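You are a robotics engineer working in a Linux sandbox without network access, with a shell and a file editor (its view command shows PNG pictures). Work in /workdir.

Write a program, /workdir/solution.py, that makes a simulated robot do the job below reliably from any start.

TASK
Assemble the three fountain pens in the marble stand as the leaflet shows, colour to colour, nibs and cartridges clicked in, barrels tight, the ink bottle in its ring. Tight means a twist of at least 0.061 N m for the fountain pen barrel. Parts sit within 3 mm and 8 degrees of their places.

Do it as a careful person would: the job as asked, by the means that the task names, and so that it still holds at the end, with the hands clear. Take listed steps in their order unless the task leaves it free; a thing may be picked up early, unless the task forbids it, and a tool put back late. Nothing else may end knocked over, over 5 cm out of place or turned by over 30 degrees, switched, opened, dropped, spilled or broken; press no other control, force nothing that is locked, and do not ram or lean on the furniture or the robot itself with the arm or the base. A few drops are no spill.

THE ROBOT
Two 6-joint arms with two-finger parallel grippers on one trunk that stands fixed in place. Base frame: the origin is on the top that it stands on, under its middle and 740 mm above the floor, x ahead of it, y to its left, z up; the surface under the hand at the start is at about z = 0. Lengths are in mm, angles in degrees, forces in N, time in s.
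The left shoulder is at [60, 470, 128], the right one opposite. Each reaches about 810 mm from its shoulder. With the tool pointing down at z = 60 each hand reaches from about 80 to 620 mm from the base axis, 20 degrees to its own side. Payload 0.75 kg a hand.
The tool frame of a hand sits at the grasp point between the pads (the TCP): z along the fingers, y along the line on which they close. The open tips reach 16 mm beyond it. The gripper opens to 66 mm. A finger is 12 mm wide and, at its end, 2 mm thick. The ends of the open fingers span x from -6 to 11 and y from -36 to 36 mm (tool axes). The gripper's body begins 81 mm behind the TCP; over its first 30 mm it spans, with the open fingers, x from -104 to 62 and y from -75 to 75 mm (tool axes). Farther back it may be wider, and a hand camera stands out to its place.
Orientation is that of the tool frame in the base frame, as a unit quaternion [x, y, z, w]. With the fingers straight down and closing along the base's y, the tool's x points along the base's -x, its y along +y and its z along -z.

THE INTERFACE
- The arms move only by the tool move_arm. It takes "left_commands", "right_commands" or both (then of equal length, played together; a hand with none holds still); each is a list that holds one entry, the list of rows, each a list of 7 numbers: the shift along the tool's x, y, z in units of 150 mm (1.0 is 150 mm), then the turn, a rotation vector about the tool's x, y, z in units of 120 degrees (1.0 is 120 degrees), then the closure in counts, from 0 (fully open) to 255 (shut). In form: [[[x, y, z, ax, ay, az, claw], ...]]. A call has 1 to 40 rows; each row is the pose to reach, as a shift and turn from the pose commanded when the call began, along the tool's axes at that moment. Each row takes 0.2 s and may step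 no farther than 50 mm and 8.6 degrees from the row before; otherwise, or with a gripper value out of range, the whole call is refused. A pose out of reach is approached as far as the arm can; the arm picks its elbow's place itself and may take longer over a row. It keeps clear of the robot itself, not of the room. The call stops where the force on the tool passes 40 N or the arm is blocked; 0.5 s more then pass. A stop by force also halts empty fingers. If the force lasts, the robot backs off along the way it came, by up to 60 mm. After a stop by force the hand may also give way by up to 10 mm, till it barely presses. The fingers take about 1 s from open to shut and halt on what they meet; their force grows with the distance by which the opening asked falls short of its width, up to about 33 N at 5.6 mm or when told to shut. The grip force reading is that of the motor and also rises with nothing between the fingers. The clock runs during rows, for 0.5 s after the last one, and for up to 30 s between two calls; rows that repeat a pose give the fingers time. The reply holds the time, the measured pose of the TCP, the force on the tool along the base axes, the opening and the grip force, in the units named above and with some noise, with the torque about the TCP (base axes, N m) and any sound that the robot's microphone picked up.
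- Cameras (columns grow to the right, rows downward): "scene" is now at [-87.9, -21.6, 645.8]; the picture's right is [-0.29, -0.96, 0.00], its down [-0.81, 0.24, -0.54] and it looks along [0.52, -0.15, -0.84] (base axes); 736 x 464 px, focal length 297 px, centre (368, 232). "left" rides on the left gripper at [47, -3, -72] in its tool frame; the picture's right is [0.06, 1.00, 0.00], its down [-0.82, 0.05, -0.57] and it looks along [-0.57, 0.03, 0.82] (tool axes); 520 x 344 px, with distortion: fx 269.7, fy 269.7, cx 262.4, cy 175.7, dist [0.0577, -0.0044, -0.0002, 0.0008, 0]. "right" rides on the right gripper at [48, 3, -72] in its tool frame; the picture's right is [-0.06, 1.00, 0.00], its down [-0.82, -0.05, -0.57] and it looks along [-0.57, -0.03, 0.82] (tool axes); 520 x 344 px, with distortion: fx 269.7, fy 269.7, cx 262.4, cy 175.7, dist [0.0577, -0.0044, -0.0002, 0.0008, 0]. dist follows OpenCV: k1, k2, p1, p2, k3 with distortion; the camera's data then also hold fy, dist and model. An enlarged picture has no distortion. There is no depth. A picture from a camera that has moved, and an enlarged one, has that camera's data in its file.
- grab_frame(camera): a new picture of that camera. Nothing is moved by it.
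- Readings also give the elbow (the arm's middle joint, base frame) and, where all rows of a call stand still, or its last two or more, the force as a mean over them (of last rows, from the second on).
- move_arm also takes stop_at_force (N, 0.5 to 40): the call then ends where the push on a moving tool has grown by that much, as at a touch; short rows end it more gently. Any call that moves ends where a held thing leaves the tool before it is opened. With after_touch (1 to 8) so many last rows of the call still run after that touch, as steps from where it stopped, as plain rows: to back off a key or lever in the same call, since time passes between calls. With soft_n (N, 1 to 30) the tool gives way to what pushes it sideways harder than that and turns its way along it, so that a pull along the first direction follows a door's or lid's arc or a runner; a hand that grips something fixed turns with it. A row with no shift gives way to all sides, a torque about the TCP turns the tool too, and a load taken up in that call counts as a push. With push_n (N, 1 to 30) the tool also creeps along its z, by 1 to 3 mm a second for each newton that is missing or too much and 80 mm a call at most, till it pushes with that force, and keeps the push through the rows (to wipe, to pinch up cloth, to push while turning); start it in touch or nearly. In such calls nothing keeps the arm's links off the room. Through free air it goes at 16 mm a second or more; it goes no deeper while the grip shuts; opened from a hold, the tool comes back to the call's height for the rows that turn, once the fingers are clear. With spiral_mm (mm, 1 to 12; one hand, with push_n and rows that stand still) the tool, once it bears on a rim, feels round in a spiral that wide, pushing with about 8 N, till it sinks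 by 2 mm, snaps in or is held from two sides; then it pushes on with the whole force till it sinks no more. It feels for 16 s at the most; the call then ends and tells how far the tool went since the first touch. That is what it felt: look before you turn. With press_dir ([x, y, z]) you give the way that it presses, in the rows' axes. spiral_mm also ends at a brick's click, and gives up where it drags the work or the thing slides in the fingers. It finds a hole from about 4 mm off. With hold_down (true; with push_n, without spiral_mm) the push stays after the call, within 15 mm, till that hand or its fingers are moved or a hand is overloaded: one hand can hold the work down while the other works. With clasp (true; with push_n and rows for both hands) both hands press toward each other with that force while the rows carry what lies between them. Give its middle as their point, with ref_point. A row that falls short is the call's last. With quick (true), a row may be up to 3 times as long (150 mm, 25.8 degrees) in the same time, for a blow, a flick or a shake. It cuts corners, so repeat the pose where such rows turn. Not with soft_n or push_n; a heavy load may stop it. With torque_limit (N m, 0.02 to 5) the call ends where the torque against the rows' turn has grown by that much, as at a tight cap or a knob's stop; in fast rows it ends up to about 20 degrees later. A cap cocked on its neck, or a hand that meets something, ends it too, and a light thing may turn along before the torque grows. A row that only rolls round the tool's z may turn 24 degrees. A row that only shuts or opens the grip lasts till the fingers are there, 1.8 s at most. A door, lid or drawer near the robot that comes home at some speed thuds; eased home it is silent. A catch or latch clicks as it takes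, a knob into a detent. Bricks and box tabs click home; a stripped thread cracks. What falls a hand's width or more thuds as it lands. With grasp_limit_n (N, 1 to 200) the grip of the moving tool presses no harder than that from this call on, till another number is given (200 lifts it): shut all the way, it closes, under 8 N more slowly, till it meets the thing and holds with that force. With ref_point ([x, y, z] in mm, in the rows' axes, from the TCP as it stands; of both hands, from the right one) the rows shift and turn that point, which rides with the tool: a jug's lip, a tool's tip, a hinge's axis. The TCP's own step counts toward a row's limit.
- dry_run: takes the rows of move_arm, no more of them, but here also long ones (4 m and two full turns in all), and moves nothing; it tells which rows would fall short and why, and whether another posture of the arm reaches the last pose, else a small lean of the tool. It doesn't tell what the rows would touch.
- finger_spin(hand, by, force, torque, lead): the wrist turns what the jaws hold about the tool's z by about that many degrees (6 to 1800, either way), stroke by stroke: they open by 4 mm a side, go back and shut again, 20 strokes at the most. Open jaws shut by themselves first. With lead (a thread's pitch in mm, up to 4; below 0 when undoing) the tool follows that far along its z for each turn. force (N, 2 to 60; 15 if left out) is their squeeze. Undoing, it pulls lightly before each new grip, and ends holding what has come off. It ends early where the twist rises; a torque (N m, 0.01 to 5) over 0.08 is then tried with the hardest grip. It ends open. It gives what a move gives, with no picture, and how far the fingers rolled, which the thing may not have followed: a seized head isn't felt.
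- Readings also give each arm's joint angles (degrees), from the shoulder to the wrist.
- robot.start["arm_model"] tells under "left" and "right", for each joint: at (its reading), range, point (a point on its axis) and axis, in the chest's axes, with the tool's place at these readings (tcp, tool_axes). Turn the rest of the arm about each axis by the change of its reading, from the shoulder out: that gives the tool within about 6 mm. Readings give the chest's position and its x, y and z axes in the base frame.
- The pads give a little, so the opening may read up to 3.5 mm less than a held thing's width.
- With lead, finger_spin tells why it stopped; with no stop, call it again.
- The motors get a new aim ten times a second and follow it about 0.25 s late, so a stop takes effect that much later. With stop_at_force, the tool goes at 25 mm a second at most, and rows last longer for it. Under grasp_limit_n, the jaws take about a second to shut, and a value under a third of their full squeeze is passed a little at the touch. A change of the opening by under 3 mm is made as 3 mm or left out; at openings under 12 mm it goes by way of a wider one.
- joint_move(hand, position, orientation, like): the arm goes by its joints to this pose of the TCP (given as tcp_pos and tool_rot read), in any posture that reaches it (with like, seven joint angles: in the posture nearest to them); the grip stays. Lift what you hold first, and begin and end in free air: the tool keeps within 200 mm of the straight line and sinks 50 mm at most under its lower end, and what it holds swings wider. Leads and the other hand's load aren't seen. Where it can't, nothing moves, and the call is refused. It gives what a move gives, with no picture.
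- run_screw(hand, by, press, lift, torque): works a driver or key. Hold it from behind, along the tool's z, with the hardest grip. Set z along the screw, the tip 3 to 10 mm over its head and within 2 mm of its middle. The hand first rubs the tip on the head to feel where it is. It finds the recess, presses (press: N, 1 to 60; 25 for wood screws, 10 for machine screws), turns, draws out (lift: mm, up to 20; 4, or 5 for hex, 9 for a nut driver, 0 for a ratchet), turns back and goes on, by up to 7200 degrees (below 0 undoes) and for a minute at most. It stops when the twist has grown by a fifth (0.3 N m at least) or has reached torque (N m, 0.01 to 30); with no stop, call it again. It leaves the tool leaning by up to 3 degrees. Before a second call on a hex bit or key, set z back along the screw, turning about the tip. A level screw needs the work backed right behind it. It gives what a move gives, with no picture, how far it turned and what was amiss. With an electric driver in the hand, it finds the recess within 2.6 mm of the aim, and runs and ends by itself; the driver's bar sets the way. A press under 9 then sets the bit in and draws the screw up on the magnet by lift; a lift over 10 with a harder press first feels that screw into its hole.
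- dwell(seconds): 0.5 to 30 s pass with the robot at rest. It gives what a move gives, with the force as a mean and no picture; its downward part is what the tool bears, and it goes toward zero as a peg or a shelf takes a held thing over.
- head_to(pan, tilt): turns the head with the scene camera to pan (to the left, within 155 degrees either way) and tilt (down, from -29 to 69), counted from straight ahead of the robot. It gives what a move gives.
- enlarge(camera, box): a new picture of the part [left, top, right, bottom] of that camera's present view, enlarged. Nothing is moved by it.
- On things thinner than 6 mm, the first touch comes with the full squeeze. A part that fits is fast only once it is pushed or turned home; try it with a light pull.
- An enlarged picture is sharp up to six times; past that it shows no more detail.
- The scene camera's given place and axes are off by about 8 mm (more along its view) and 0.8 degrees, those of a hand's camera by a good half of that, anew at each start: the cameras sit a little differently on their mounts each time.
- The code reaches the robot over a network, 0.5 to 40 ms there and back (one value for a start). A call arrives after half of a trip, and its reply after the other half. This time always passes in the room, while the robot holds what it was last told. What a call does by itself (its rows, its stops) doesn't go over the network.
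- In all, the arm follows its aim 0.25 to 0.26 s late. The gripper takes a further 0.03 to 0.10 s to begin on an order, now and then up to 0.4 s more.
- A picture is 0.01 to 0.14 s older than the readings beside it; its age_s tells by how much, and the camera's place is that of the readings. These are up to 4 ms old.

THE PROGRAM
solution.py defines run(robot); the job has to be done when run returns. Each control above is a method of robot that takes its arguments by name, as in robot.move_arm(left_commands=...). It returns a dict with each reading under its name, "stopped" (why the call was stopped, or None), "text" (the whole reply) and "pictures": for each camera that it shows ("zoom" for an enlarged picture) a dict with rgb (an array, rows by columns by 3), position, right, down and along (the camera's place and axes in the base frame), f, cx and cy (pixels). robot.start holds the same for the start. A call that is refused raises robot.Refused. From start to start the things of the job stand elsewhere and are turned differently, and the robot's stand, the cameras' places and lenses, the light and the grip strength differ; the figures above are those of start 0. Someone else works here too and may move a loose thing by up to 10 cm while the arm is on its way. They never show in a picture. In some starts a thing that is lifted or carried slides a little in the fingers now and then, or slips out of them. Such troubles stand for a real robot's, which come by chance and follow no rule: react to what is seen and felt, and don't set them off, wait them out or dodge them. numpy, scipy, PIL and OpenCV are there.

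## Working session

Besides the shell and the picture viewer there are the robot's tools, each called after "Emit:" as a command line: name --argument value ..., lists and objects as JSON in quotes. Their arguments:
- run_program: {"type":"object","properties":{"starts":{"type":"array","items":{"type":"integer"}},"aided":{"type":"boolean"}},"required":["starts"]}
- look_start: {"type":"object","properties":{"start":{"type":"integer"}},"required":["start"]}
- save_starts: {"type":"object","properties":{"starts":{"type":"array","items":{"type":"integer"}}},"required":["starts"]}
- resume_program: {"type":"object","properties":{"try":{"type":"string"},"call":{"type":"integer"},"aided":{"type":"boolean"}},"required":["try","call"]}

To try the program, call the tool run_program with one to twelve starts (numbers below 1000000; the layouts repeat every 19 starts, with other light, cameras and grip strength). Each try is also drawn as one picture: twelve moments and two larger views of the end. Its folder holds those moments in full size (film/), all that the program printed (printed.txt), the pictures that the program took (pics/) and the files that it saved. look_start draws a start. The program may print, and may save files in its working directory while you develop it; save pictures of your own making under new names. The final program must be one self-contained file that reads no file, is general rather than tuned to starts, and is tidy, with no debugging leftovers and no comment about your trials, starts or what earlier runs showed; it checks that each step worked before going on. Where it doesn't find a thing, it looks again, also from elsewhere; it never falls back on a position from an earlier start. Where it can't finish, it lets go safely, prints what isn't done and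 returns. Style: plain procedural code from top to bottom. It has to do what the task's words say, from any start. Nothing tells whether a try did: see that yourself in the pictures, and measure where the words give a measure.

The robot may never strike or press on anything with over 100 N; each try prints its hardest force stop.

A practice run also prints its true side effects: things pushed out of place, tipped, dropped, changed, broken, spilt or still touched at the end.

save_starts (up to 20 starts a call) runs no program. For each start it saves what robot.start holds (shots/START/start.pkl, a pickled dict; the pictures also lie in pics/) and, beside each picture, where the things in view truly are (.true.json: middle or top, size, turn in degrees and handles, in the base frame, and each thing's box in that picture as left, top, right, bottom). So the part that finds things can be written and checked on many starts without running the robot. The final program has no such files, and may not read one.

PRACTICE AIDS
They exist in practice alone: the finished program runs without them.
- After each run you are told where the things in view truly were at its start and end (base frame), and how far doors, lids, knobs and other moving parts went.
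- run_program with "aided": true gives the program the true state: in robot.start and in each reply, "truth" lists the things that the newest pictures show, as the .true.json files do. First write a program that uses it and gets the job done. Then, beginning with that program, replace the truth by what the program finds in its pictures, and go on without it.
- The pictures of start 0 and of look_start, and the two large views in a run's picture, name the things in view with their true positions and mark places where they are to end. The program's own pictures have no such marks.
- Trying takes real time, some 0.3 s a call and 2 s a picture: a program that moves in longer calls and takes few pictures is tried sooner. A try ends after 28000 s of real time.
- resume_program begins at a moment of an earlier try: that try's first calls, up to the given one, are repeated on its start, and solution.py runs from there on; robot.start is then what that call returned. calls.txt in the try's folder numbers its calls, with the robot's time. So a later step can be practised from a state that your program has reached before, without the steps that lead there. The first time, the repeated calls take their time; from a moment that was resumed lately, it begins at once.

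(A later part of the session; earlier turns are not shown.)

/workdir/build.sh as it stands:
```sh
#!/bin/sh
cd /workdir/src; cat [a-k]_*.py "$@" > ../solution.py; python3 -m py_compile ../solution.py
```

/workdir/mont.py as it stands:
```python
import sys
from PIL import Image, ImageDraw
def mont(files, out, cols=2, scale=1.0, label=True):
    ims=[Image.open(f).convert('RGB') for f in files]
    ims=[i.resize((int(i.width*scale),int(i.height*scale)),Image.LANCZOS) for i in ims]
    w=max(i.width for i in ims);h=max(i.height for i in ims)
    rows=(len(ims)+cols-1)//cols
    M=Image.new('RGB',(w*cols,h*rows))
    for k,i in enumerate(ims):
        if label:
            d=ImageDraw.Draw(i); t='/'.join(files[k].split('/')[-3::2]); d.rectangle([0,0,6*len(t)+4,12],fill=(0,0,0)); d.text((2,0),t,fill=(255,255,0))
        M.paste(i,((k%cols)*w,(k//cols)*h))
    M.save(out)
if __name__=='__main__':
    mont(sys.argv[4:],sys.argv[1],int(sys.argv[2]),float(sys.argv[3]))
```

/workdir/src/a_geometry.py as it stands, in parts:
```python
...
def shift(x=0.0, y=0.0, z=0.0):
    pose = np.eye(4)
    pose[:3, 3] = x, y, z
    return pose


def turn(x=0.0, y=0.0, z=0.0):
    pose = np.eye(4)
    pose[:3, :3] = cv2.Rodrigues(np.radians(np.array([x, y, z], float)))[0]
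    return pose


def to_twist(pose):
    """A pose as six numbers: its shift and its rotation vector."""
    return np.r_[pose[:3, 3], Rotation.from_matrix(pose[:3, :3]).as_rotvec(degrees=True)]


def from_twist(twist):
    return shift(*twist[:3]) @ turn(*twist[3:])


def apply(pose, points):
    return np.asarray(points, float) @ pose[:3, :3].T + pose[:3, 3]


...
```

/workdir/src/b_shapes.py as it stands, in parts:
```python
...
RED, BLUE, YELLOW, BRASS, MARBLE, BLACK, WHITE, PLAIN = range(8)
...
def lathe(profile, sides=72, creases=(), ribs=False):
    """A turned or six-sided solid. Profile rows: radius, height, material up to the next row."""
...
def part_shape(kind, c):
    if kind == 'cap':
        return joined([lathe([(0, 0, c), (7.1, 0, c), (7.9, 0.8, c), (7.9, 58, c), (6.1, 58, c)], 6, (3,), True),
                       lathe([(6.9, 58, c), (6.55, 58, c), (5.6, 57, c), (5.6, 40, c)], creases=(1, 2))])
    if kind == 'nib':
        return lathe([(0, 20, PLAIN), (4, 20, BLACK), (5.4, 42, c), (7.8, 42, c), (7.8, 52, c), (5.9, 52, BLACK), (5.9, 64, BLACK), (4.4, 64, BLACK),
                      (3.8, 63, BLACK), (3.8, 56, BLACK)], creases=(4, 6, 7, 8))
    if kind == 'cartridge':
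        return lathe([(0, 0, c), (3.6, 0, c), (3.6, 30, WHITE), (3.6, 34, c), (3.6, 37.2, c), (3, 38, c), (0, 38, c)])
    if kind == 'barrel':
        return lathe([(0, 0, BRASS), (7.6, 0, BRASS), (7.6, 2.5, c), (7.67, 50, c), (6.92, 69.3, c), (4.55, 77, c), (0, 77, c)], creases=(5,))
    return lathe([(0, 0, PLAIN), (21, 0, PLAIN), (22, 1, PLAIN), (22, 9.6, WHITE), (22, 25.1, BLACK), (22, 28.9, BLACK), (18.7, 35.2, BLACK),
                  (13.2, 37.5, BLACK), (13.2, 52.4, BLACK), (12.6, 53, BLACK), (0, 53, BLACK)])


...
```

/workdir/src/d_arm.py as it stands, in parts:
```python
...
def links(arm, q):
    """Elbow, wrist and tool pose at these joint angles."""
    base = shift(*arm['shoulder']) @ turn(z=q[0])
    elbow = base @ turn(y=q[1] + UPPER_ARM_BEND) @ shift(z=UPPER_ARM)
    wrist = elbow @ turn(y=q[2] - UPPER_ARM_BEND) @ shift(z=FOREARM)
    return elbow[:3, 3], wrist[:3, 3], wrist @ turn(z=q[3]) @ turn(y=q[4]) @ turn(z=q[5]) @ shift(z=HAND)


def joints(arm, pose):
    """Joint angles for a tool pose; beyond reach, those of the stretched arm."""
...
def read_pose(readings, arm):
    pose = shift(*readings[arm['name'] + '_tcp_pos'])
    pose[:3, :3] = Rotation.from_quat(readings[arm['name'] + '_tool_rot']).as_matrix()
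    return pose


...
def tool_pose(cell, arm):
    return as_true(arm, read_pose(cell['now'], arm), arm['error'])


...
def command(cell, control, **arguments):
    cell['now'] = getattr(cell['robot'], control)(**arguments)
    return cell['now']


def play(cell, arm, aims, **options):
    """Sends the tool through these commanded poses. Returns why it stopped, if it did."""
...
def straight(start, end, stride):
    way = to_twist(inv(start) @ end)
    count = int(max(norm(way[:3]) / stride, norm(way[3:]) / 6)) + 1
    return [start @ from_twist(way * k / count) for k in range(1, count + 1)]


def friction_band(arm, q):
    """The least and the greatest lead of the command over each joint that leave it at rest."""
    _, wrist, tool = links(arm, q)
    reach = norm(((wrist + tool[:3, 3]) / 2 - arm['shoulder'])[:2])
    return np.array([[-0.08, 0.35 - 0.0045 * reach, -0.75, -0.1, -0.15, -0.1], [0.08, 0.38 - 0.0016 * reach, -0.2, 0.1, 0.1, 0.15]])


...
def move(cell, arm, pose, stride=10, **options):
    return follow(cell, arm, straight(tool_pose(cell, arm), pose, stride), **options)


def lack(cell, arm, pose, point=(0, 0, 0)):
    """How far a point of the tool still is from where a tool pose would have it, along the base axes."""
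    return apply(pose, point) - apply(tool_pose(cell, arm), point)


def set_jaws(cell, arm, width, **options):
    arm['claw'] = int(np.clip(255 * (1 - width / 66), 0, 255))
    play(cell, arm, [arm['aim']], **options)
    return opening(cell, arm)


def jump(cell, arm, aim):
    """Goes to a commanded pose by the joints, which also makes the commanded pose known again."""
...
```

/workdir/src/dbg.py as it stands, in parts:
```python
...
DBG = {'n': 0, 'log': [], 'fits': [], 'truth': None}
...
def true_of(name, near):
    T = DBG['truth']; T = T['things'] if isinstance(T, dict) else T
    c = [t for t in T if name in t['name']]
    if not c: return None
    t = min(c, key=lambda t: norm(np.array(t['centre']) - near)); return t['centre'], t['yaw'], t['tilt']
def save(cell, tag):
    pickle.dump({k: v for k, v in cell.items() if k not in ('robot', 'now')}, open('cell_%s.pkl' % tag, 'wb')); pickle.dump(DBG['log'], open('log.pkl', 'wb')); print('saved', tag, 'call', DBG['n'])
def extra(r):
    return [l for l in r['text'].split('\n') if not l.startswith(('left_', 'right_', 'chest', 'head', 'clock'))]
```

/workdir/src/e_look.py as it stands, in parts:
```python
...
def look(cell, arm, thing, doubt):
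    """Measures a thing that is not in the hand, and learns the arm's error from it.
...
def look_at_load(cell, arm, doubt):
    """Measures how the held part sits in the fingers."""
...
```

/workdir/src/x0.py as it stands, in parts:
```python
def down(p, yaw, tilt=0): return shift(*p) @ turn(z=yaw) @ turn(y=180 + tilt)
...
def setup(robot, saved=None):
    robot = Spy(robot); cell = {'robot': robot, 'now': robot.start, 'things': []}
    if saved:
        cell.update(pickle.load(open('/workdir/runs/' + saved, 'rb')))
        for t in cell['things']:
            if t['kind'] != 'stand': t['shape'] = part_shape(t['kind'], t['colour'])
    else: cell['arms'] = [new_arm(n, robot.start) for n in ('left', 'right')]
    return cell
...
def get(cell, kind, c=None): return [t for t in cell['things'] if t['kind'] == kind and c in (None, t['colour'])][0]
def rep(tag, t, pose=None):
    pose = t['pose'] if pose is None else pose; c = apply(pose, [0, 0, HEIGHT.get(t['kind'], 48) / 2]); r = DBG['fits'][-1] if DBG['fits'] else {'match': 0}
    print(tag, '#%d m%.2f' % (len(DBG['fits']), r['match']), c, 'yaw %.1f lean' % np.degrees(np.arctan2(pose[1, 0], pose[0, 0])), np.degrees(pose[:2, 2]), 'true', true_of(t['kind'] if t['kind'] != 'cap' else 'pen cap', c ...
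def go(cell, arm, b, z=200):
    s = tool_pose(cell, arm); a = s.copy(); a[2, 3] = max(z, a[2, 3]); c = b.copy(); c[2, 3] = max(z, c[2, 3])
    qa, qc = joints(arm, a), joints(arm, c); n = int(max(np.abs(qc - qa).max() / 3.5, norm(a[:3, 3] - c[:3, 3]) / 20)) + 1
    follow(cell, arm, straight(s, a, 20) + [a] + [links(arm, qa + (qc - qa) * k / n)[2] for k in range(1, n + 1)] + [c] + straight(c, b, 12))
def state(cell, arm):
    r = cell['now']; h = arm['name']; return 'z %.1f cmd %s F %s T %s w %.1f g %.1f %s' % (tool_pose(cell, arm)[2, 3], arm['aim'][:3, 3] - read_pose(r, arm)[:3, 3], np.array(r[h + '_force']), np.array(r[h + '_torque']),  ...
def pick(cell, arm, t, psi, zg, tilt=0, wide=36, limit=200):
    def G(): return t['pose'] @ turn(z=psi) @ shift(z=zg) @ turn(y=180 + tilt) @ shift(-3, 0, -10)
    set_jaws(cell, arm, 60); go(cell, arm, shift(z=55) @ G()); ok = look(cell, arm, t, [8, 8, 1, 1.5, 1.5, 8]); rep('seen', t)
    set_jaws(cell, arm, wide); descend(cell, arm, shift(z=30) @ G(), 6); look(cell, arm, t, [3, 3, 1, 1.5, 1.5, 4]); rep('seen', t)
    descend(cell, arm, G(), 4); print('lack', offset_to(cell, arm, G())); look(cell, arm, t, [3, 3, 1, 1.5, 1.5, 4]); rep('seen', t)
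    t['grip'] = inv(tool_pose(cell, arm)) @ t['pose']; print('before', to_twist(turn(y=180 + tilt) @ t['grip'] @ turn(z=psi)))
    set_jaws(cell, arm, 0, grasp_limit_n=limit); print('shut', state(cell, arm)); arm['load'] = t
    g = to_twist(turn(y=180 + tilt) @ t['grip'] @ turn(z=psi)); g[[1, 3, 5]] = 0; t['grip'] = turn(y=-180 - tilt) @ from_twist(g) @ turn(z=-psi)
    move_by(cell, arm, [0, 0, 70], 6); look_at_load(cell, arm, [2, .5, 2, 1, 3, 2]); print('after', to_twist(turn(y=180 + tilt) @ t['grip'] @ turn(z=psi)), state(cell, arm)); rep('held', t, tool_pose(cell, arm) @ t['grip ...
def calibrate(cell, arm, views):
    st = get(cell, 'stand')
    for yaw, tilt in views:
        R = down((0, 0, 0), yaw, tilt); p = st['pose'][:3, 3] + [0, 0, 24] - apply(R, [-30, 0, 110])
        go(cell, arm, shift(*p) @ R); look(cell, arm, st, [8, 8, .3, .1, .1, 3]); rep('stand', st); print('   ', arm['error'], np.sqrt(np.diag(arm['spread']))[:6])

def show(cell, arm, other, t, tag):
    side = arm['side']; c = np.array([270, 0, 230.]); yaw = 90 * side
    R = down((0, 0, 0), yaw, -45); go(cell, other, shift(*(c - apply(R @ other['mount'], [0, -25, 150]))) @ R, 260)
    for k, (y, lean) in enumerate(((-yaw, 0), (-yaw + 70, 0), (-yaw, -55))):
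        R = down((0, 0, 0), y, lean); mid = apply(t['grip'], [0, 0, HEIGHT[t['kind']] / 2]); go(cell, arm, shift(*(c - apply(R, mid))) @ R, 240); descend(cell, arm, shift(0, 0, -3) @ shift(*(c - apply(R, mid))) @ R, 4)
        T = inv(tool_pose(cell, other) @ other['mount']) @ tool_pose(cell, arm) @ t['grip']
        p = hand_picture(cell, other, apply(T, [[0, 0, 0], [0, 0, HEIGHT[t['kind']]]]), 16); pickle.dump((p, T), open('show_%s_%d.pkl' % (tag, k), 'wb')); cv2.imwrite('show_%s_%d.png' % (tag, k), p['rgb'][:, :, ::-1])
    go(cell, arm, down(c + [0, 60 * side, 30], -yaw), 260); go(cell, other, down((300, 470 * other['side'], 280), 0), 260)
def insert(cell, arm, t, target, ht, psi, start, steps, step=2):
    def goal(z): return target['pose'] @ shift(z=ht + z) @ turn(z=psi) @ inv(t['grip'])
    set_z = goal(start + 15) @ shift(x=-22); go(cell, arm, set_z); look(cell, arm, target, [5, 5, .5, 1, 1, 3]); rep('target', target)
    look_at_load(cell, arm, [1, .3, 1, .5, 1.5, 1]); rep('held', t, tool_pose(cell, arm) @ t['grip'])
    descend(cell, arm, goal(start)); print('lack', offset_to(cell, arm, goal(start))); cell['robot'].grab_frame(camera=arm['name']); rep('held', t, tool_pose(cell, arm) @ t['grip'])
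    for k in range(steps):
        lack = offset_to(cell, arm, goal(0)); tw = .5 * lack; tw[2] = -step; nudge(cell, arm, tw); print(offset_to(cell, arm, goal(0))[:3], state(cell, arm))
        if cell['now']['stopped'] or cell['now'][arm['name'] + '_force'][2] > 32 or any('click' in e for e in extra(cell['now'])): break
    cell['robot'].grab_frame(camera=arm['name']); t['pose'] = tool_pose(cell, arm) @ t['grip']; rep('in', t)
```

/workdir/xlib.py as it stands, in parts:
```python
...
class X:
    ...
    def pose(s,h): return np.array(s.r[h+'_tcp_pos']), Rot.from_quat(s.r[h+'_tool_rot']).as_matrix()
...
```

View /workdir/tmp/a.png

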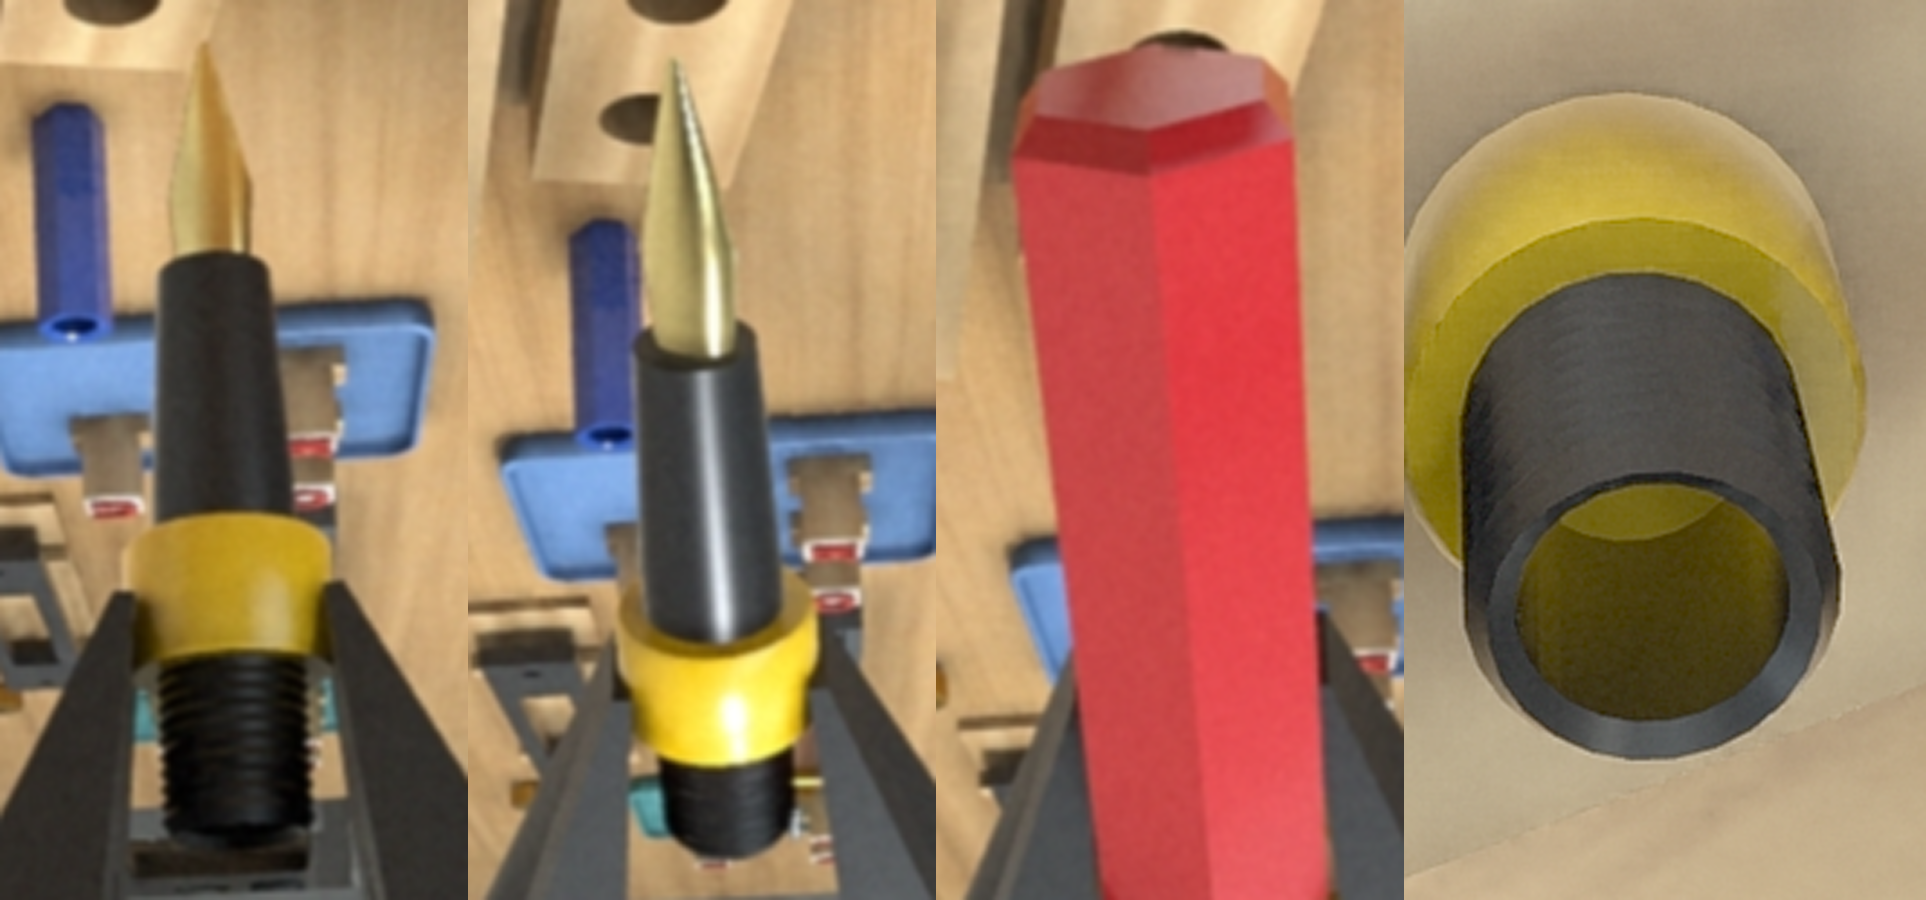

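```bash
cd /workdir/src; python3 - <<'E'
s=open('b_shapes.py').read()
a=s.index("        return lathe([(0, 20, PLAIN)"); b=s.index("    if kind == 'cartridge'")
s=s[:a]+'''        return lathe([(0, 20, BLACK), (4.4, 20, BLACK), (5.4, 42, c), (7.9, 42, c), (7.4, 52, c), (5.5, 52, BLACK), (5.5, 63, BLACK), (4.8, 64, BLACK),
                      (3.9, 63, c), (3.9, 52, c)], creases=(4, 7))
'''+s[b:]
s=s.replace("(7.1, 0, c), (7.9, 0.8, c)","(6.4, 0, c), (7.9, 1.5, c)")
open('b_shapes.py','w').write(s)
s=open('x0.py').read()
a=s.index('def pick('); b=s.index('def calibrate(')
s=s[:a]+'''def descend(cell, arm, pose, step=4):
    z = tool_pose(cell, arm)[2, 3] - pose[2, 3]
    while z > 0: z = max(0, z - step); move(cell, arm, shift(z=z) @ pose)
def up(cell, arm, z): move(cell, arm, shift(z=z) @ tool_pose(cell, arm), 6)
def pick(cell, arm, t, psi, zg, tilt=0, wide=36, limit=200):
    def G(): return t['pose'] @ turn(z=psi) @ shift(z=zg) @ turn(y=180 + tilt) @ shift(-3, 0, -10)
    set_jaws(cell, arm, 60); go(cell, arm, shift(z=55) @ G()); ok = look(cell, arm, t, [8, 8, 1, 1.5, 1.5, 8]); rep('seen', t)
    set_jaws(cell, arm, wide); move(cell, arm, shift(z=30) @ G()); look(cell, arm, t, [3, 3, 1, 1.5, 1.5, 4]); rep('seen', t)
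    descend(cell, arm, G(), 10); move(cell, arm, G()); print('lack', lack(cell, arm, G())); look(cell, arm, t, [3, 3, 1, 1.5, 1.5, 4]); rep('seen', t)
    t['grip'] = inv(tool_pose(cell, arm)) @ t['pose']; print('before', to_twist(turn(y=180 + tilt) @ t['grip'] @ turn(z=psi)))
    set_jaws(cell, arm, 0, grasp_limit_n=limit); print('shut', state(cell, arm)); arm['load'] = t
    g = to_twist(turn(y=180 + tilt) @ t['grip'] @ turn(z=psi)); g[[1, 3, 5]] = 0; t['grip'] = turn(y=-180 - tilt) @ from_twist(g) @ turn(z=-psi)
    up(cell, arm, 70); look_at_load(cell, arm, [2, .5, 2, 1, 3, 2]); print('after', to_twist(turn(y=180 + tilt) @ t['grip'] @ turn(z=psi)), state(cell, arm)); rep('held', t, tool_pose(cell, arm) @ t['grip'])
'''+s[b:]
s=s.replace("go(cell, arm, shift(*(c - apply(R, mid))) @ R, 240); descend(cell, arm, shift(0, 0, -3) @ shift(*(c - apply(R, mid))) @ R, 4)","go(cell, arm, shift(*(c - apply(R, mid))) @ R, 240)").replace("cv2.imwrite('show_%s_%d.png' % (tag, k), p['rgb'][:, :, ::-1])","cv2.imwrite('show_%s_%d.png' % (tag, k), p['rgb'][:, :, ::-1].astype(np.uint8))")
s=s.replace("((-yaw, 0), (-yaw + 70, 0), (-yaw, -55))","((-yaw, -10), (-yaw, -45), (-yaw, -75))").replace("]]]), 16)","]]]), 10)")
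a=s.index('def insert(')
s=s[:a]+'''def insert(cell, arm, t, target, ht, psi, start, steps, step=2, fmax=25):
    def goal(z): return target['pose'] @ shift(z=ht + z) @ turn(z=psi) @ inv(t['grip'])
    go(cell, arm, goal(start + 8) @ shift(x=-22), 230); look(cell, arm, target, [5, 5, .5, 1, 1, 3]); rep('target', target)
    look_at_load(cell, arm, [1, .3, 1, .5, 1.5, 1]); rep('held', t, tool_pose(cell, arm) @ t['grip'])
    move(cell, arm, goal(start + 5)); move(cell, arm, goal(start + 2)); move(cell, arm, goal(start)); cell['robot'].grab_frame(camera=arm['name']); rep('held', t, tool_pose(cell, arm) @ t['grip'])
    tip = t['grip'][:3, 3]
    for k in range(steps):
        z = -lack(cell, arm, goal(0), tip)[2]; move(cell, arm, goal(z - step - max(0, start - step * k - z - 2) * 0 - (min(12, max(0, z - (start - step * k))))))
        print(lack(cell, arm, goal(0), tip), state(cell, arm))
        if cell['now']['stopped'] or cell['now'][arm['name'] + '_force'][2] > fmax or extra(cell['now']) and 'heard' in str(extra(cell['now'])): break
    cell['robot'].grab_frame(camera=arm['name']); t['pose'] = tool_pose(cell, arm) @ t['grip']; rep('in', t)
def release(cell, arm, w=36):
    move(cell, arm, shift(z=.3) @ tool_pose(cell, arm)); move(cell, arm, tool_pose(cell, arm)); print('unloaded', state(cell, arm)); set_jaws(cell, arm, w); arm['load'] = None; up(cell, arm, 45)
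'''
open('x0.py','w').write(s)
s=open('dbg.py').read()
s+='''_measure = measure
def measure(cell, arm, shape, expected, spread, blockers):
    n = len(DBG.setdefault('pics', [])); r = _measure(cell, arm, shape, expected, spread, blockers); t = [t for t in cell['things'] if t['shape'] is shape]
    if t and DBG.get('dump', True):
        t = t[0]; c = apply(t['pose'], [0, 0, 30])
        pickle.dump(dict(kind=t['kind'], colour=t['colour'], held=t is arm['load'], shots=DBG['pics'][n:], expected=expected, spread=spread, blockers=blockers, result=r['pose'], match=r['match'], camera=tool_pose(cell, arm) @ arm['mount'], mount=arm['mount'], truth=DBG['truth']), open('m_%03d.pkl' % len(DBG['fits']), 'wb'))
    return r
_prepare = prepare
def prepare(shot):
    DBG.setdefault('pics', []).append(shot); return _prepare(shot)
'''
open('dbg.py','w').write(s)
E
cat > x1.py <<'E'
def run(robot):
    cell = setup(robot, '010_start14/cell_b.pkl'); L, R = cell['arms']; st = get(cell, 'stand'); cap = get(cell, 'cap', YELLOW); nib = get(cell, 'nib', YELLOW)
    R['aim'] = down((300, -470, 280), 0); jump(cell, R, R['aim'])
    release(cell, L); cap['pose'] = shift(211, 7, 24); nib['pose'] = shift(211, 7, 40); look(cell, L, nib, [3, 3, 1, 1, 1, 1]); rep('nib', nib); go(cell, L, down((300, 470, 280), 0), 230)
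    k = get(cell, 'cartridge', YELLOW); pick(cell, R, k, 110, 31, wide=26); show(cell, R, L, k, 'cart'); save(cell, 'a')
    insert(cell, R, k, nib, 52, 110, 15, 20)
    save(cell, 'b')
E
../build.sh dbg.py x0.py x1.py
```

```text
(no output)
```

Emit:
resume_program --try "010_start14" --call 285 --aided true

```text
start 14: the program ran to its end; ended at 437 s after 55 calls; force stops 0; side effects: fp ink yellow is still touched; picture: runs/013_start14/film.png
truly, at the start (base frame, mm): marble pen stand middle [190.0, -10.0, 24.0], turned 21.0 degrees; fountain pen cap middle [172.0, 265.0, 29.0], turned -178.0 degrees; fountain pen cap middle [306.0, 356.0, 29.0], turned 78.0 degrees; fountain pen cap middle [112.0, 165.0, 29.0], turned -62.0 degrees; ink bottle middle [365.0, -297.0, 27.0], turned 157.0 degrees; nib section middle [327.0, 159.0, 44.0], turned 77.0 degrees; ink cartridge middle [143.0, -260.0, 37.0], turned 110.0 degrees; fountain pen barrel middle [181.0, -198.0, 57.0], turned 110.0 degrees; nib section middle [348.0, 246.0, 44.0], turned 77.0 degrees; ink cartridge middle [127.0, -218.0, 37.0], turned 110.0 degrees; fountain pen barrel middle [196.0, -240.0, 57.0], turned 110.0 degrees; nib section middle [338.0, 203.0, 44.0], turned 77.0 degrees; ink cartridge middle [112.0, -176.0, 37.0], turned 110.0 degrees; fountain pen barrel middle [165.0, -156.0, 57.0], turned 110.0 degrees; letter block middle [313.0, 565.0, 21.0], turned -90.0 degrees; thumb nut middle [405.0, 590.0, 7.0], turned 90.0 degrees
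truly, at the end (base frame, mm): marble pen stand middle [190.0, -6.0, 24.0], turned 19.0 degrees; fountain pen cap middle [112.0, -26.0, 53.0], turned -101.0 degrees; fountain pen cap middle [306.0, 356.0, 29.0], turned 78.0 degrees; fountain pen cap middle [211.0, 8.0, 53.0], turned -101.0 degrees; ink bottle middle [365.0, -297.0, 27.0], turned 157.0 degrees; nib section middle [325.0, 162.0, 44.0], turned 77.0 degrees; ink cartridge middle [143.0, -260.0, 37.0], turned 110.0 degrees; fountain pen barrel middle [181.0, -198.0, 57.0], turned 110.0 degrees; nib section middle [345.0, 249.0, 44.0], turned 77.0 degrees; ink cartridge middle [127.0, -218.0, 37.0], turned 110.0 degrees; fountain pen barrel middle [196.0, -240.0, 57.0], turned 110.0 degrees; nib section middle [211.0, 8.0, 72.0], turned 38.0 degrees; ink cartridge middle [211.0, 8.0, 111.0], turned -140.0 degrees; fountain pen barrel middle [165.0, -156.0, 57.0], turned 110.0 degrees; cartridge holder middle [155.0, -208.0, 16.0], turned -70.0 degrees; nib holder middle [306.0, 212.0, 27.0], turned -103.0 degrees
unloaded z 99.7 cmd [  0.05   3.71 -13.61] F [ 0.6 -1.4 23.2] T [-0.01  0.06  0.  ] w 14.2 g 33.1 []
nib #2 m0.55 [211.63   8.89  72.17] yaw -0.0 lean [-0.02  0.47] true ([211.0, 7.0, 72.0], 38.0, 0)
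seen #4 m0.46 [ 111.62 -171.17   37.27] yaw 0.2 lean [-0.21  0.15] true ([112.0, -176.0, 37.0], 110.0, 0)
seen #6 m0.54 [ 111.69 -171.35   37.83] yaw 0.6 lean [-0.16  0.42] true ([112.0, -176.0, 37.0], 110.0, 0)
lack [-0.06  0.3   0.93]
seen #8 m0.60 [ 111.82 -171.68   38.23] yaw 0.7 lean [-0.05  0.24] true ([112.0, -176.0, 37.0], 110.0, 0)
before [ -3.08  -0.06 -39.57   0.02  -0.28   0.2 ]
shut z 58.8 cmd [0.12 2.33 4.87] F [0.  2.  1.3] T [ 0.03 -0.09  0.06] w 5.8 g 33.0 []
after [ -1.65  -0.14 -39.37  -0.2   -2.77   0.01] z 127.4 cmd [ 0.67  4.02 10.44] F [ 0.1  1.3 -6. ] T [ 0.25 -0.07  0.02] w 5.8 g 33.3 []
held #10 m0.66 [ 112.22 -171.82  107.02] yaw 0.4 lean [ 0.62 -2.18] true ([112.0, -176.0, 106.0], 110.0, 0)
saved a call 36
target #12 m0.64 [209.79  11.63  72.47] yaw -0.0 lean [1.01 0.55] true ([211.0, 7.0, 72.0], 38.0, 0)
held #13 m0.66 [196.13  -4.49 134.37] yaw 109.9 lean [-0.1   0.49] true ([196.0, -9.0, 133.0], -140.0, 2)
held #13 m0.66 [211.03  12.87 127.12] yaw 110.0 lean [0.97 0.38] true ([211.0, 8.0, 126.0], -140.0, 1)
[ -0.07  -0.04 -12.21] z 143.9 cmd [0.84 0.6  4.31] F [0.6 4.  4.1] T [-0.29  0.01 -0.04] w 5.8 g 33.4 []
[ -0.68  -0.65 -10.05] z 141.8 cmd [ 0.4  -0.24 15.05] F [ 4.3 15.   3.7] T [-0.21  0.1  -0.02] w 5.8 g 32.8 []
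[-0.93 -1.36 -8.77] z 140.5 cmd [-0.32 -0.47 12.96] F [ 4.  16.1  5.8] T [-0.19  0.06 -0.02] w 5.8 g 32.7 []
[-0.83 -0.66 -8.57] z 140.3 cmd [-0.95 -0.51 11.49] F [1.2 2.9 0.5] T [0.27 0.04 0.01] w 5.8 g 32.7 []
[-0.78 -1.37 -7.89] z 139.6 cmd [-1.02  0.07  1.42] F [2.4 4.  8.2] T [-0.25  0.02 -0.01] w 5.8 g 33.2 []
[-0.89 -1.77 -4.99] z 136.7 cmd [-1.46 -0.63  0.8 ] F [2.9 7.6 9.9] T [-0.22  0.01 -0.01] w 5.8 g 33.0 []
[-0.87 -1.95 -3.85] z 135.5 cmd [-1.65 -0.77 -0.38] F [ 2.3 11.1 13.6] T [-0.23  0.06  0.01] w 5.8 g 32.5 []
[-0.04  0.02 -3.67] z 135.4 cmd [-1.31  0.02 -2.98] F [-2.2 -8.8  6.8] T [ 0.27 -0.13 -0.01] w 5.8 g 33.0 []
[ 0.09 -1.14 -0.51] z 132.2 cmd [-0.84  0.27 -3.35] F [0.7 1.8 9.3] T [-0.25  0.11  0.02] w 5.8 g 33.2 ['heard: snap']
in #13 m0.66 [210.38  12.96 111.97] yaw 110.0 lean [0.98 0.02] true ([211.0, 8.0, 111.0], -140.0, 1)
saved b call 55
```

```bash
cd /workdir/src; python3 - <<'E'
s=open('d_arm.py').read()
s=s.replace('''def lack(''','''def relax(cell, arm):
    """Takes off whatever the arm presses or pulls with, and leaves it where it is."""
    q = joints(arm, read_pose(cell['now'], arm))
    play(cell, arm, straight(arm['aim'], links(arm, q + friction_band(arm, q).mean(0))[2], 10))


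def lack(''')
open('d_arm.py','w').write(s)
s=open('x0.py').read()
s=s.replace("move(cell, arm, shift(z=.3) @ tool_pose(cell, arm)); move(cell, arm, tool_pose(cell, arm));","relax(cell, arm);").replace("limit=200):","limit=200, px=-3):").replace("shift(-3, 0, -10)","shift(px, 0, -10)")
open('x0.py','w').write(s)
E
cat > x1.py <<'E'
def run(robot):
    cell = setup(robot, '013_start14/cell_b.pkl'); L, R = cell['arms']; nib = get(cell, 'nib', YELLOW); k = get(cell, 'cartridge', YELLOW)
    release(cell, R, 26); look(cell, R, k, [2, 2, 1, 1, 1, 1]); rep('cart', k)
    b = get(cell, 'barrel', YELLOW); pick(cell, R, b, 110, 54, px=0); show(cell, R, L, b, 'barrel'); save(cell, 'a')
    insert(cell, R, b, k, 0, 0, 42, 26, fmax=13)
    save(cell, 'b')
E
../build.sh dbg.py x0.py x1.py
```

```text
(no output)
```

Emit:
resume_program --try "013_start14" --call 340 --aided true

```text
start 14: the program ran to its end; ended at 527 s after 63 calls; force stops 0; side effects: fp barrel yellow is still touched; picture: runs/014_start14/film.png
truly, at the start (base frame, mm): marble pen stand middle [190.0, -10.0, 24.0], turned 21.0 degrees; fountain pen cap middle [172.0, 265.0, 29.0], turned -178.0 degrees; fountain pen cap middle [306.0, 356.0, 29.0], turned 78.0 degrees; fountain pen cap middle [112.0, 165.0, 29.0], turned -62.0 degrees; ink bottle middle [365.0, -297.0, 27.0], turned 157.0 degrees; nib section middle [327.0, 159.0, 44.0], turned 77.0 degrees; ink cartridge middle [143.0, -260.0, 37.0], turned 110.0 degrees; fountain pen barrel middle [181.0, -198.0, 57.0], turned 110.0 degrees; nib section middle [348.0, 246.0, 44.0], turned 77.0 degrees; ink cartridge middle [127.0, -218.0, 37.0], turned 110.0 degrees; fountain pen barrel middle [196.0, -240.0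, 57.0], turned 110.0 degrees; nib section middle [338.0, 203.0, 44.0], turned 77.0 degrees; ink cartridge middle [112.0, -176.0, 37.0], turned 110.0 degrees; fountain pen barrel middle [165.0, -156.0, 57.0], turned 110.0 degrees; letter block middle [313.0, 565.0, 21.0], turned -90.0 degrees; thumb nut middle [405.0, 590.0, 7.0], turned 90.0 degrees
truly, at the end (base frame, mm): marble pen stand middle [190.0, -6.0, 24.0], turned 19.0 degrees; fountain pen cap middle [112.0, -26.0, 53.0], turned -101.0 degrees; fountain pen cap middle [306.0, 356.0, 29.0], turned 78.0 degrees; fountain pen cap middle [210.0, 8.0, 53.0], turned -101.0 degrees; ink bottle middle [365.0, -297.0, 27.0], turned 157.0 degrees; nib section middle [325.0, 162.0, 44.0], turned 77.0 degrees; ink cartridge middle [143.0, -260.0, 37.0], turned 110.0 degrees; fountain pen barrel middle [181.0, -198.0, 57.0], turned 110.0 degrees; nib section middle [345.0, 249.0, 44.0], turned 77.0 degrees; ink cartridge middle [127.0, -218.0, 37.0], turned 110.0 degrees; fountain pen barrel middle [196.0, -240.0, 57.0], turned 110.0 degrees; nib section middle [210.0, 8.0, 72.0], turned 39.0 degrees; fountain pen barrel middle [210.0, 8.0, 134.0], turned -143.0 degrees; nib holder middle [306.0, 212.0, 27.0], turned -103.0 degrees; cartridge holder middle [155.0, -208.0, 16.0], turned -70.0 degrees; letter block middle [247.0, 515.0, 21.0], turned -90.0 degrees
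.7 19.   5.8] T [-0.27  0.02 -0.03] w 14.5 g 33.4 []
[ -0.73  -0.32 -35.13] z 190.3 cmd [-1.83 -1.36 18.3 ] F [ 6.5 20.3  5.7] T [-0.26  0.02  0.01] w 14.5 g 32.4 []
[ -0.77  -0.05 -32.81] z 188.0 cmd [-1.6  -1.1  18.35] F [ 6.9 20.2  4.4] T [-0.25  0.02  0.  ] w 14.5 g 33.0 []
[ -0.83  -0.58 -31.83] z 187.0 cmd [-1.76 -1.44 17.05] F [ 6.  18.4  4.6] T [-0.23  0.01 -0.02] w 14.5 g 33.4 []
[ -0.14  -0.13 -29.02] z 184.2 cmd [-1.3  -1.39 18.07] F [ 5.6 19.6  4.5] T [-0.24  0.08 -0.01] w 14.5 g 33.3 []
[ -0.16   0.12 -26.95] z 182.2 cmd [-0.63 -0.83 17.99] F [ 5.3 19.3  3.9] T [-0.25  0.    0.02] w 14.5 g 32.9 []
[  0.2   -0.55 -26.48] z 181.7 cmd [0.64 0.73 6.07] F [-2.2 -6.6 -0.6] T [ 0.11 -0.15  0.03] w 14.5 g 33.3 []
[ -1.09   0.01 -24.24] z 179.5 cmd [0.1  0.08 5.48] F [ 0.1 -0.8  2.5] T [ 0.05  0.08 -0.01] w 14.5 g 33.8 []
[ -1.79   0.79 -22.4 ] z 177.6 cmd [-1.64  0.43 13.15] F [ 4.  10.9  3.4] T [-0.17  0.16 -0.01] w 14.5 g 33.1 []
[ -0.33  -0.76 -20.01] z 175.2 cmd [-1.44 -0.7  15.79] F [ 5.  16.7  4.1] T [-0.24  0.07 -0.05] w 14.5 g 32.9 []
[  0.62  -0.14 -18.53] z 173.7 cmd [ 0.34 -1.2  16.6 ] F [ 5.  18.5  3.7] T [-0.32  0.   -0.07] w 14.5 g 32.8 []
[ -0.8   -0.06 -15.58] z 170.8 cmd [ 0.23 -0.81 18.04] F [ 6.  19.3  3.4] T [-0.18  0.16  0.01] w 14.5 g 32.9 []
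[ -0.43   0.11 -15.67] z 170.9 cmd [-0.04  1.33  5.54] F [-2.3 -4.3  1.1] T [-0.2  -0.03 -0.02] w 14.5 g 32.9 []
[ -1.16   0.36 -12.8 ] z 168.0 cmd [-0.83  1.58  6.38] F [ -2.8 -11.7  -3.6] T [0.18 0.01 0.05] w 14.5 g 33.2 []
[-0.67 -0.69 -9.74] z 165.0 cmd [-1.77 -0.67 18.71] F [ 5.6 18.3  3.3] T [-0.23  0.03  0.02] w 14.5 g 33.2 []
[-0.06 -0.53 -8.24] z 163.4 cmd [-1.17 -0.4  17.65] F [ 5.  18.6  2.7] T [-0.23 -0.01 -0.05] w 14.5 g 32.3 []
[ 0.65 -0.7  -5.99] z 161.2 cmd [ 0.26 -0.38 15.47] F [ 4.8 15.8  3.9] T [-0.27  0.   -0.02] w 14.5 g 33.0 []
[-0.   -0.1  -2.57] z 157.8 cmd [0.7  0.65 8.06] F [1.1 2.7 2.8] T [-0.17  0.14  0.  ] w 14.5 g 32.5 []
[-0.12 -0.58 -2.16] z 157.4 cmd [0.39 0.56 3.4 ] F [-0.5  0.5  5.8] T [-0.14  0.17 -0.02] w 14.5 g 32.9 []
[-0.43 -1.21 -2.05] z 157.3 cmd [ 0.14 -0.25  2.05] F [ 3.3  9.4 12.3] T [-0.3   0.25 -0.04] w 14.5 g 32.7 []
[-0.43 -1.21 -2.05] z 157.3 cmd [-0.06 -0.7   1.06] F [2.1 5.3 9.2] T [0.01 0.07 0.01] w 14.5 g 32.9 []
[-0.54 -1.31 -1.95] z 157.2 cmd [-0.13 -1.12 -1.43] F [ 2.9  9.8 14.3] T [-0.27  0.04  0.  ] w 14.5 g 33.3 []
in #10 m0.51 [210.28  13.26 133.61] yaw 109.9 lean [ 0.57 -0.33] true ([210.0, 8.0, 134.0], -143.0, 0)
saved b call 63
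```

```bash
cd /workdir/src; cat > x1.py <<'E'
def run(robot):
    cell = setup(robot, '014_start14/cell_b.pkl'); L, R = cell['arms']; b = get(cell, 'barrel', YELLOW)
    relax(cell, R); print(state(cell, R))
    for k in range(7):
        r = command(cell, 'finger_spin', hand='right', by=360, lead=1.0, force=15); print(state(cell, R), r['right_joint angles'][-1], tool_pose(cell, R)[:3, 3], r['clock'])
        cell['robot'].grab_frame(camera='right'); print('     ', true_of('barrel', [210, 8, 130]), true_of('pen cap', [210, 8, 50]), true_of('nib', [210, 8, 50]))
    print(r['text'])
E
../build.sh dbg.py x0.py x1.py; cd ..; python3 mont.py tmp/a.png 3 1.2 runs/013_start14/show*.png runs/014_start14/show*.png; head -14 runs/014_start14/printed.txt
```

```text
unloaded z 131.7 cmd [ 0.28  1.53 12.68] F [-0.2 -2.6 -0.7] T [0.3  0.01 0.01] w 5.8 g 32.7 []
cart #2 m0.53 [209.99  11.99 112.2 ] yaw 109.9 lean [ 0.7  -0.31] true ([210.0, 7.0, 111.0], -164.0, 2)
seen #4 m0.62 [ 165.89 -151.32   56.77] yaw 2.6 lean [ 0.13 -0.64] true ([165.0, -156.0, 57.0], 110.0, 0)
seen #5 m0.65 [ 166.1  -151.18   56.58] yaw 2.7 lean [-0.04 -0.36] true ([165.0, -156.0, 57.0], 110.0, 0)
lack [1.12 0.34 1.78]
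seen #6 m0.60 [ 166.23 -151.86   55.96] yaw 2.9 lean [-0.   -0.77] true ([165.0, -156.0, 57.0], 110.0, 0)
before [ -0.6   -1.45 -62.95  -0.47  -0.39   0.39]
shut z 80.3 cmd [0.68 1.13 3.24] F [-0.5 -0.1  2.8] T [ 0.03 -0.06  0.07] w 14.5 g 33.3 []
after [  0.31  -1.33 -62.26  -1.35  -1.29  -0.1 ] z 148.8 cmd [ 0.78  2.71 11.84] F [ 0.2  1.1 -5.2] T [ 0.22 -0.09  0.01] w 14.5 g 33.2 []
held #7 m0.61 [ 166.08 -152.52  125.07] yaw 2.7 lean [-0.38 -1.54] true ([165.0, -157.0, 125.0], 111.0, 1)
saved a call 31
target #9 m0.71 [209.63  12.15 112.16] yaw 109.9 lean [ 0.78 -0.06] true ([210.0, 7.0, 111.0], -164.0, 2)
held #10 m0.51 [194.81  -1.91 181.21] yaw 109.9 lean [ 0.23 -0.3 ] true ([194.0, -8.0, 181.0], -142.0, 1)
held #10 m0.51 [210.93  11.97 171.66] yaw 110.0 lean [ 0.66 -0.03] true ([211.0, 7.0, 172.0], -142.0, 0)
```

Emit:
resume_program --try "014_start14" --call 403 --aided true

```text
start 14: the program ran to its end; ended at 649 s after 15 calls; force stops 0; side effects: none; picture: runs/015_start14/film.png
truly, at the start (base frame, mm): marble pen stand middle [190.0, -10.0, 24.0], turned 21.0 degrees; fountain pen cap middle [172.0, 265.0, 29.0], turned -178.0 degrees; fountain pen cap middle [306.0, 356.0, 29.0], turned 78.0 degrees; fountain pen cap middle [112.0, 165.0, 29.0], turned -62.0 degrees; ink bottle middle [365.0, -297.0, 27.0], turned 157.0 degrees; nib section middle [327.0, 159.0, 44.0], turned 77.0 degrees; ink cartridge middle [143.0, -260.0, 37.0], turned 110.0 degrees; fountain pen barrel middle [181.0, -198.0, 57.0], turned 110.0 degrees; nib section middle [348.0, 246.0, 44.0], turned 77.0 degrees; ink cartridge middle [127.0, -218.0, 37.0], turned 110.0 degrees; fountain pen barrel middle [196.0, -240.0, 57.0], turned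 110.0 degrees; nib section middle [338.0, 203.0, 44.0], turned 77.0 degrees; ink cartridge middle [112.0, -176.0, 37.0], turned 110.0 degrees; fountain pen barrel middle [165.0, -156.0, 57.0], turned 110.0 degrees; letter block middle [313.0, 565.0, 21.0], turned -90.0 degrees; thumb nut middle [405.0, 590.0, 7.0], turned 90.0 degrees
truly, at the end (base frame, mm): marble pen stand middle [190.0, -6.0, 24.0], turned 19.0 degrees; fountain pen cap middle [112.0, -26.0, 53.0], turned -101.0 degrees; fountain pen cap middle [306.0, 356.0, 29.0], turned 78.0 degrees; fountain pen cap middle [211.0, 7.0, 53.0], turned -104.0 degrees; ink bottle middle [365.0, -297.0, 27.0], turned 157.0 degrees; nib section middle [325.0, 162.0, 44.0], turned 77.0 degrees; ink cartridge middle [143.0, -260.0, 37.0], turned 110.0 degrees; fountain pen barrel middle [181.0, -198.0, 57.0], turned 110.0 degrees; nib section middle [345.0, 249.0, 44.0], turned 77.0 degrees; ink cartridge middle [127.0, -218.0, 37.0], turned 110.0 degrees; fountain pen barrel middle [196.0, -240.0, 57.0], turned 110.0 degrees; nib section middle [211.0, 7.0, 72.0], turned 35.0 degrees; fountain pen barrel middle [211.0, 7.0, 133.0], turned -125.0 degrees; letter block middle [247.0, 515.0, 21.0], turned -90.0 degrees; letter block middle [313.0, 565.0, 21.0], turned -90.0 degrees; letter block middle [247.0, 565.0, 21.0], turned -90.0 degrees
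ommanded pose is now the measured one', 'fingers rolled: 30.0', 'strokes: 1'] 175.0 [212.48   9.29 208.72] 638.1
      ([211.0, 7.0, 133.0], -125.0, 0) ([211.0, 7.0, 53.0], -104.0, 0) ([211.0, 7.0, 72.0], 35.0, 0)
   [8] stop: the jaws are shut, and hold nothing
z 209.0 cmd [ -2.43   3.5  -38.92] F [0.9 7.2 0.7] T [-0.05  0.    0.  ] w 0.0 g 26.4 ['fingers rolled: 0.0', 'strokes: 0', 'stopped: the jaws are shut, and hold nothing'] 175.3 [212.68   9.4  208.96] 643.2
      ([211.0, 7.0, 133.0], -125.0, 0) ([211.0, 7.0, 53.0], -104.0, 0) ([211.0, 7.0, 72.0], 35.0, 0)
   [10] stop: the jaws are shut, and hold nothing
z 209.2 cmd [ -2.43   3.5  -39.12] F [2.3 5.8 1. ] T [-0.06  0.   -0.03] w 0.0 g 25.2 ['fingers rolled: 0.0', 'strokes: 0', 'stopped: the jaws are shut, and hold nothing'] 175.3 [212.68   9.4  209.16] 645.2
      ([211.0, 7.0, 133.0], -125.0, 0) ([211.0, 7.0, 53.0], -104.0, 0) ([211.0, 7.0, 72.0], 35.0, 0)
   [12] stop: the jaws are shut, and hold nothing
z 209.5 cmd [ -2.53   3.6  -39.42] F [1.6 5.7 0.6] T [-0.08  0.03 -0.04] w 0.0 g 25.9 ['fingers rolled: 0.0', 'strokes: 0', 'stopped: the jaws are shut, and hold nothing'] 175.3 [212.78   9.3  209.46] 647.3
      ([211.0, 7.0, 133.0], -125.0, 0) ([211.0, 7.0, 53.0], -104.0, 0) ([211.0, 7.0, 72.0], 35.0, 0)
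   [14] stop: the jaws are shut, and hold nothing
z 209.8 cmd [ -2.43   3.4  -39.72] F [1.4 5.9 1.4] T [-0.05 -0.02 -0.02] w 0.0 g 25.9 ['fingers rolled: 0.0', 'strokes: 0', 'stopped: the jaws are shut, and hold nothing'] 175.3 [212.68   9.49 209.75] 649.4
      ([211.0, 7.0, 133.0], -125.0, 0) ([211.0, 7.0, 53.0], -104.0, 0) ([211.0, 7.0, 72.0], 35.0, 0)
clock: 649.4
left_tcp_pos: [299.1, 468.7, 286.7]
left_tool_rot: [0.014, 1.0, -0.019, 0.002]
left_force: [-0.3, -0.5, -0.3]
left_mean force: [0.14, 0.12, -0.13]
left_torque: [0.01, -0.03, -0.02]
left_width: 36.0
left_grasp_force: 0.0
left_joint angles: [-1.5, -21.8, 0.0, 100.8, 2.2, 100.9, -2.7]
left_elbow: [4.0, 468.9, 429.0]
right_tcp_pos: [216.2, 3.9, 211.2]
right_tool_rot: [0.783, 0.622, 0.007, 0.022]
right_force: [1.4, 5.9, 1.4]
right_mean force: [1.71, 5.96, 0.69]
right_torque: [-0.05, -0.02, -0.02]
right_width: 0.0
right_grasp_force: 25.9
right_joint angles: [72.8, 31.3, 0.0, 47.7, -2.6, 101.7, 175.3]
right_elbow: [121.3, -273.1, 353.0]
chest position: [-0.0, 0.0, 128.0]
chest axes: [[1.0, 0.0, 0.0], [0.0, 1.0, 0.0], [0.0, 0.0, 1.0]]
head pan, tilt: [-2.7, 62.2]
fingers rolled: 0.0
strokes: 0
stopped: the jaws are shut, and hold nothing
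```

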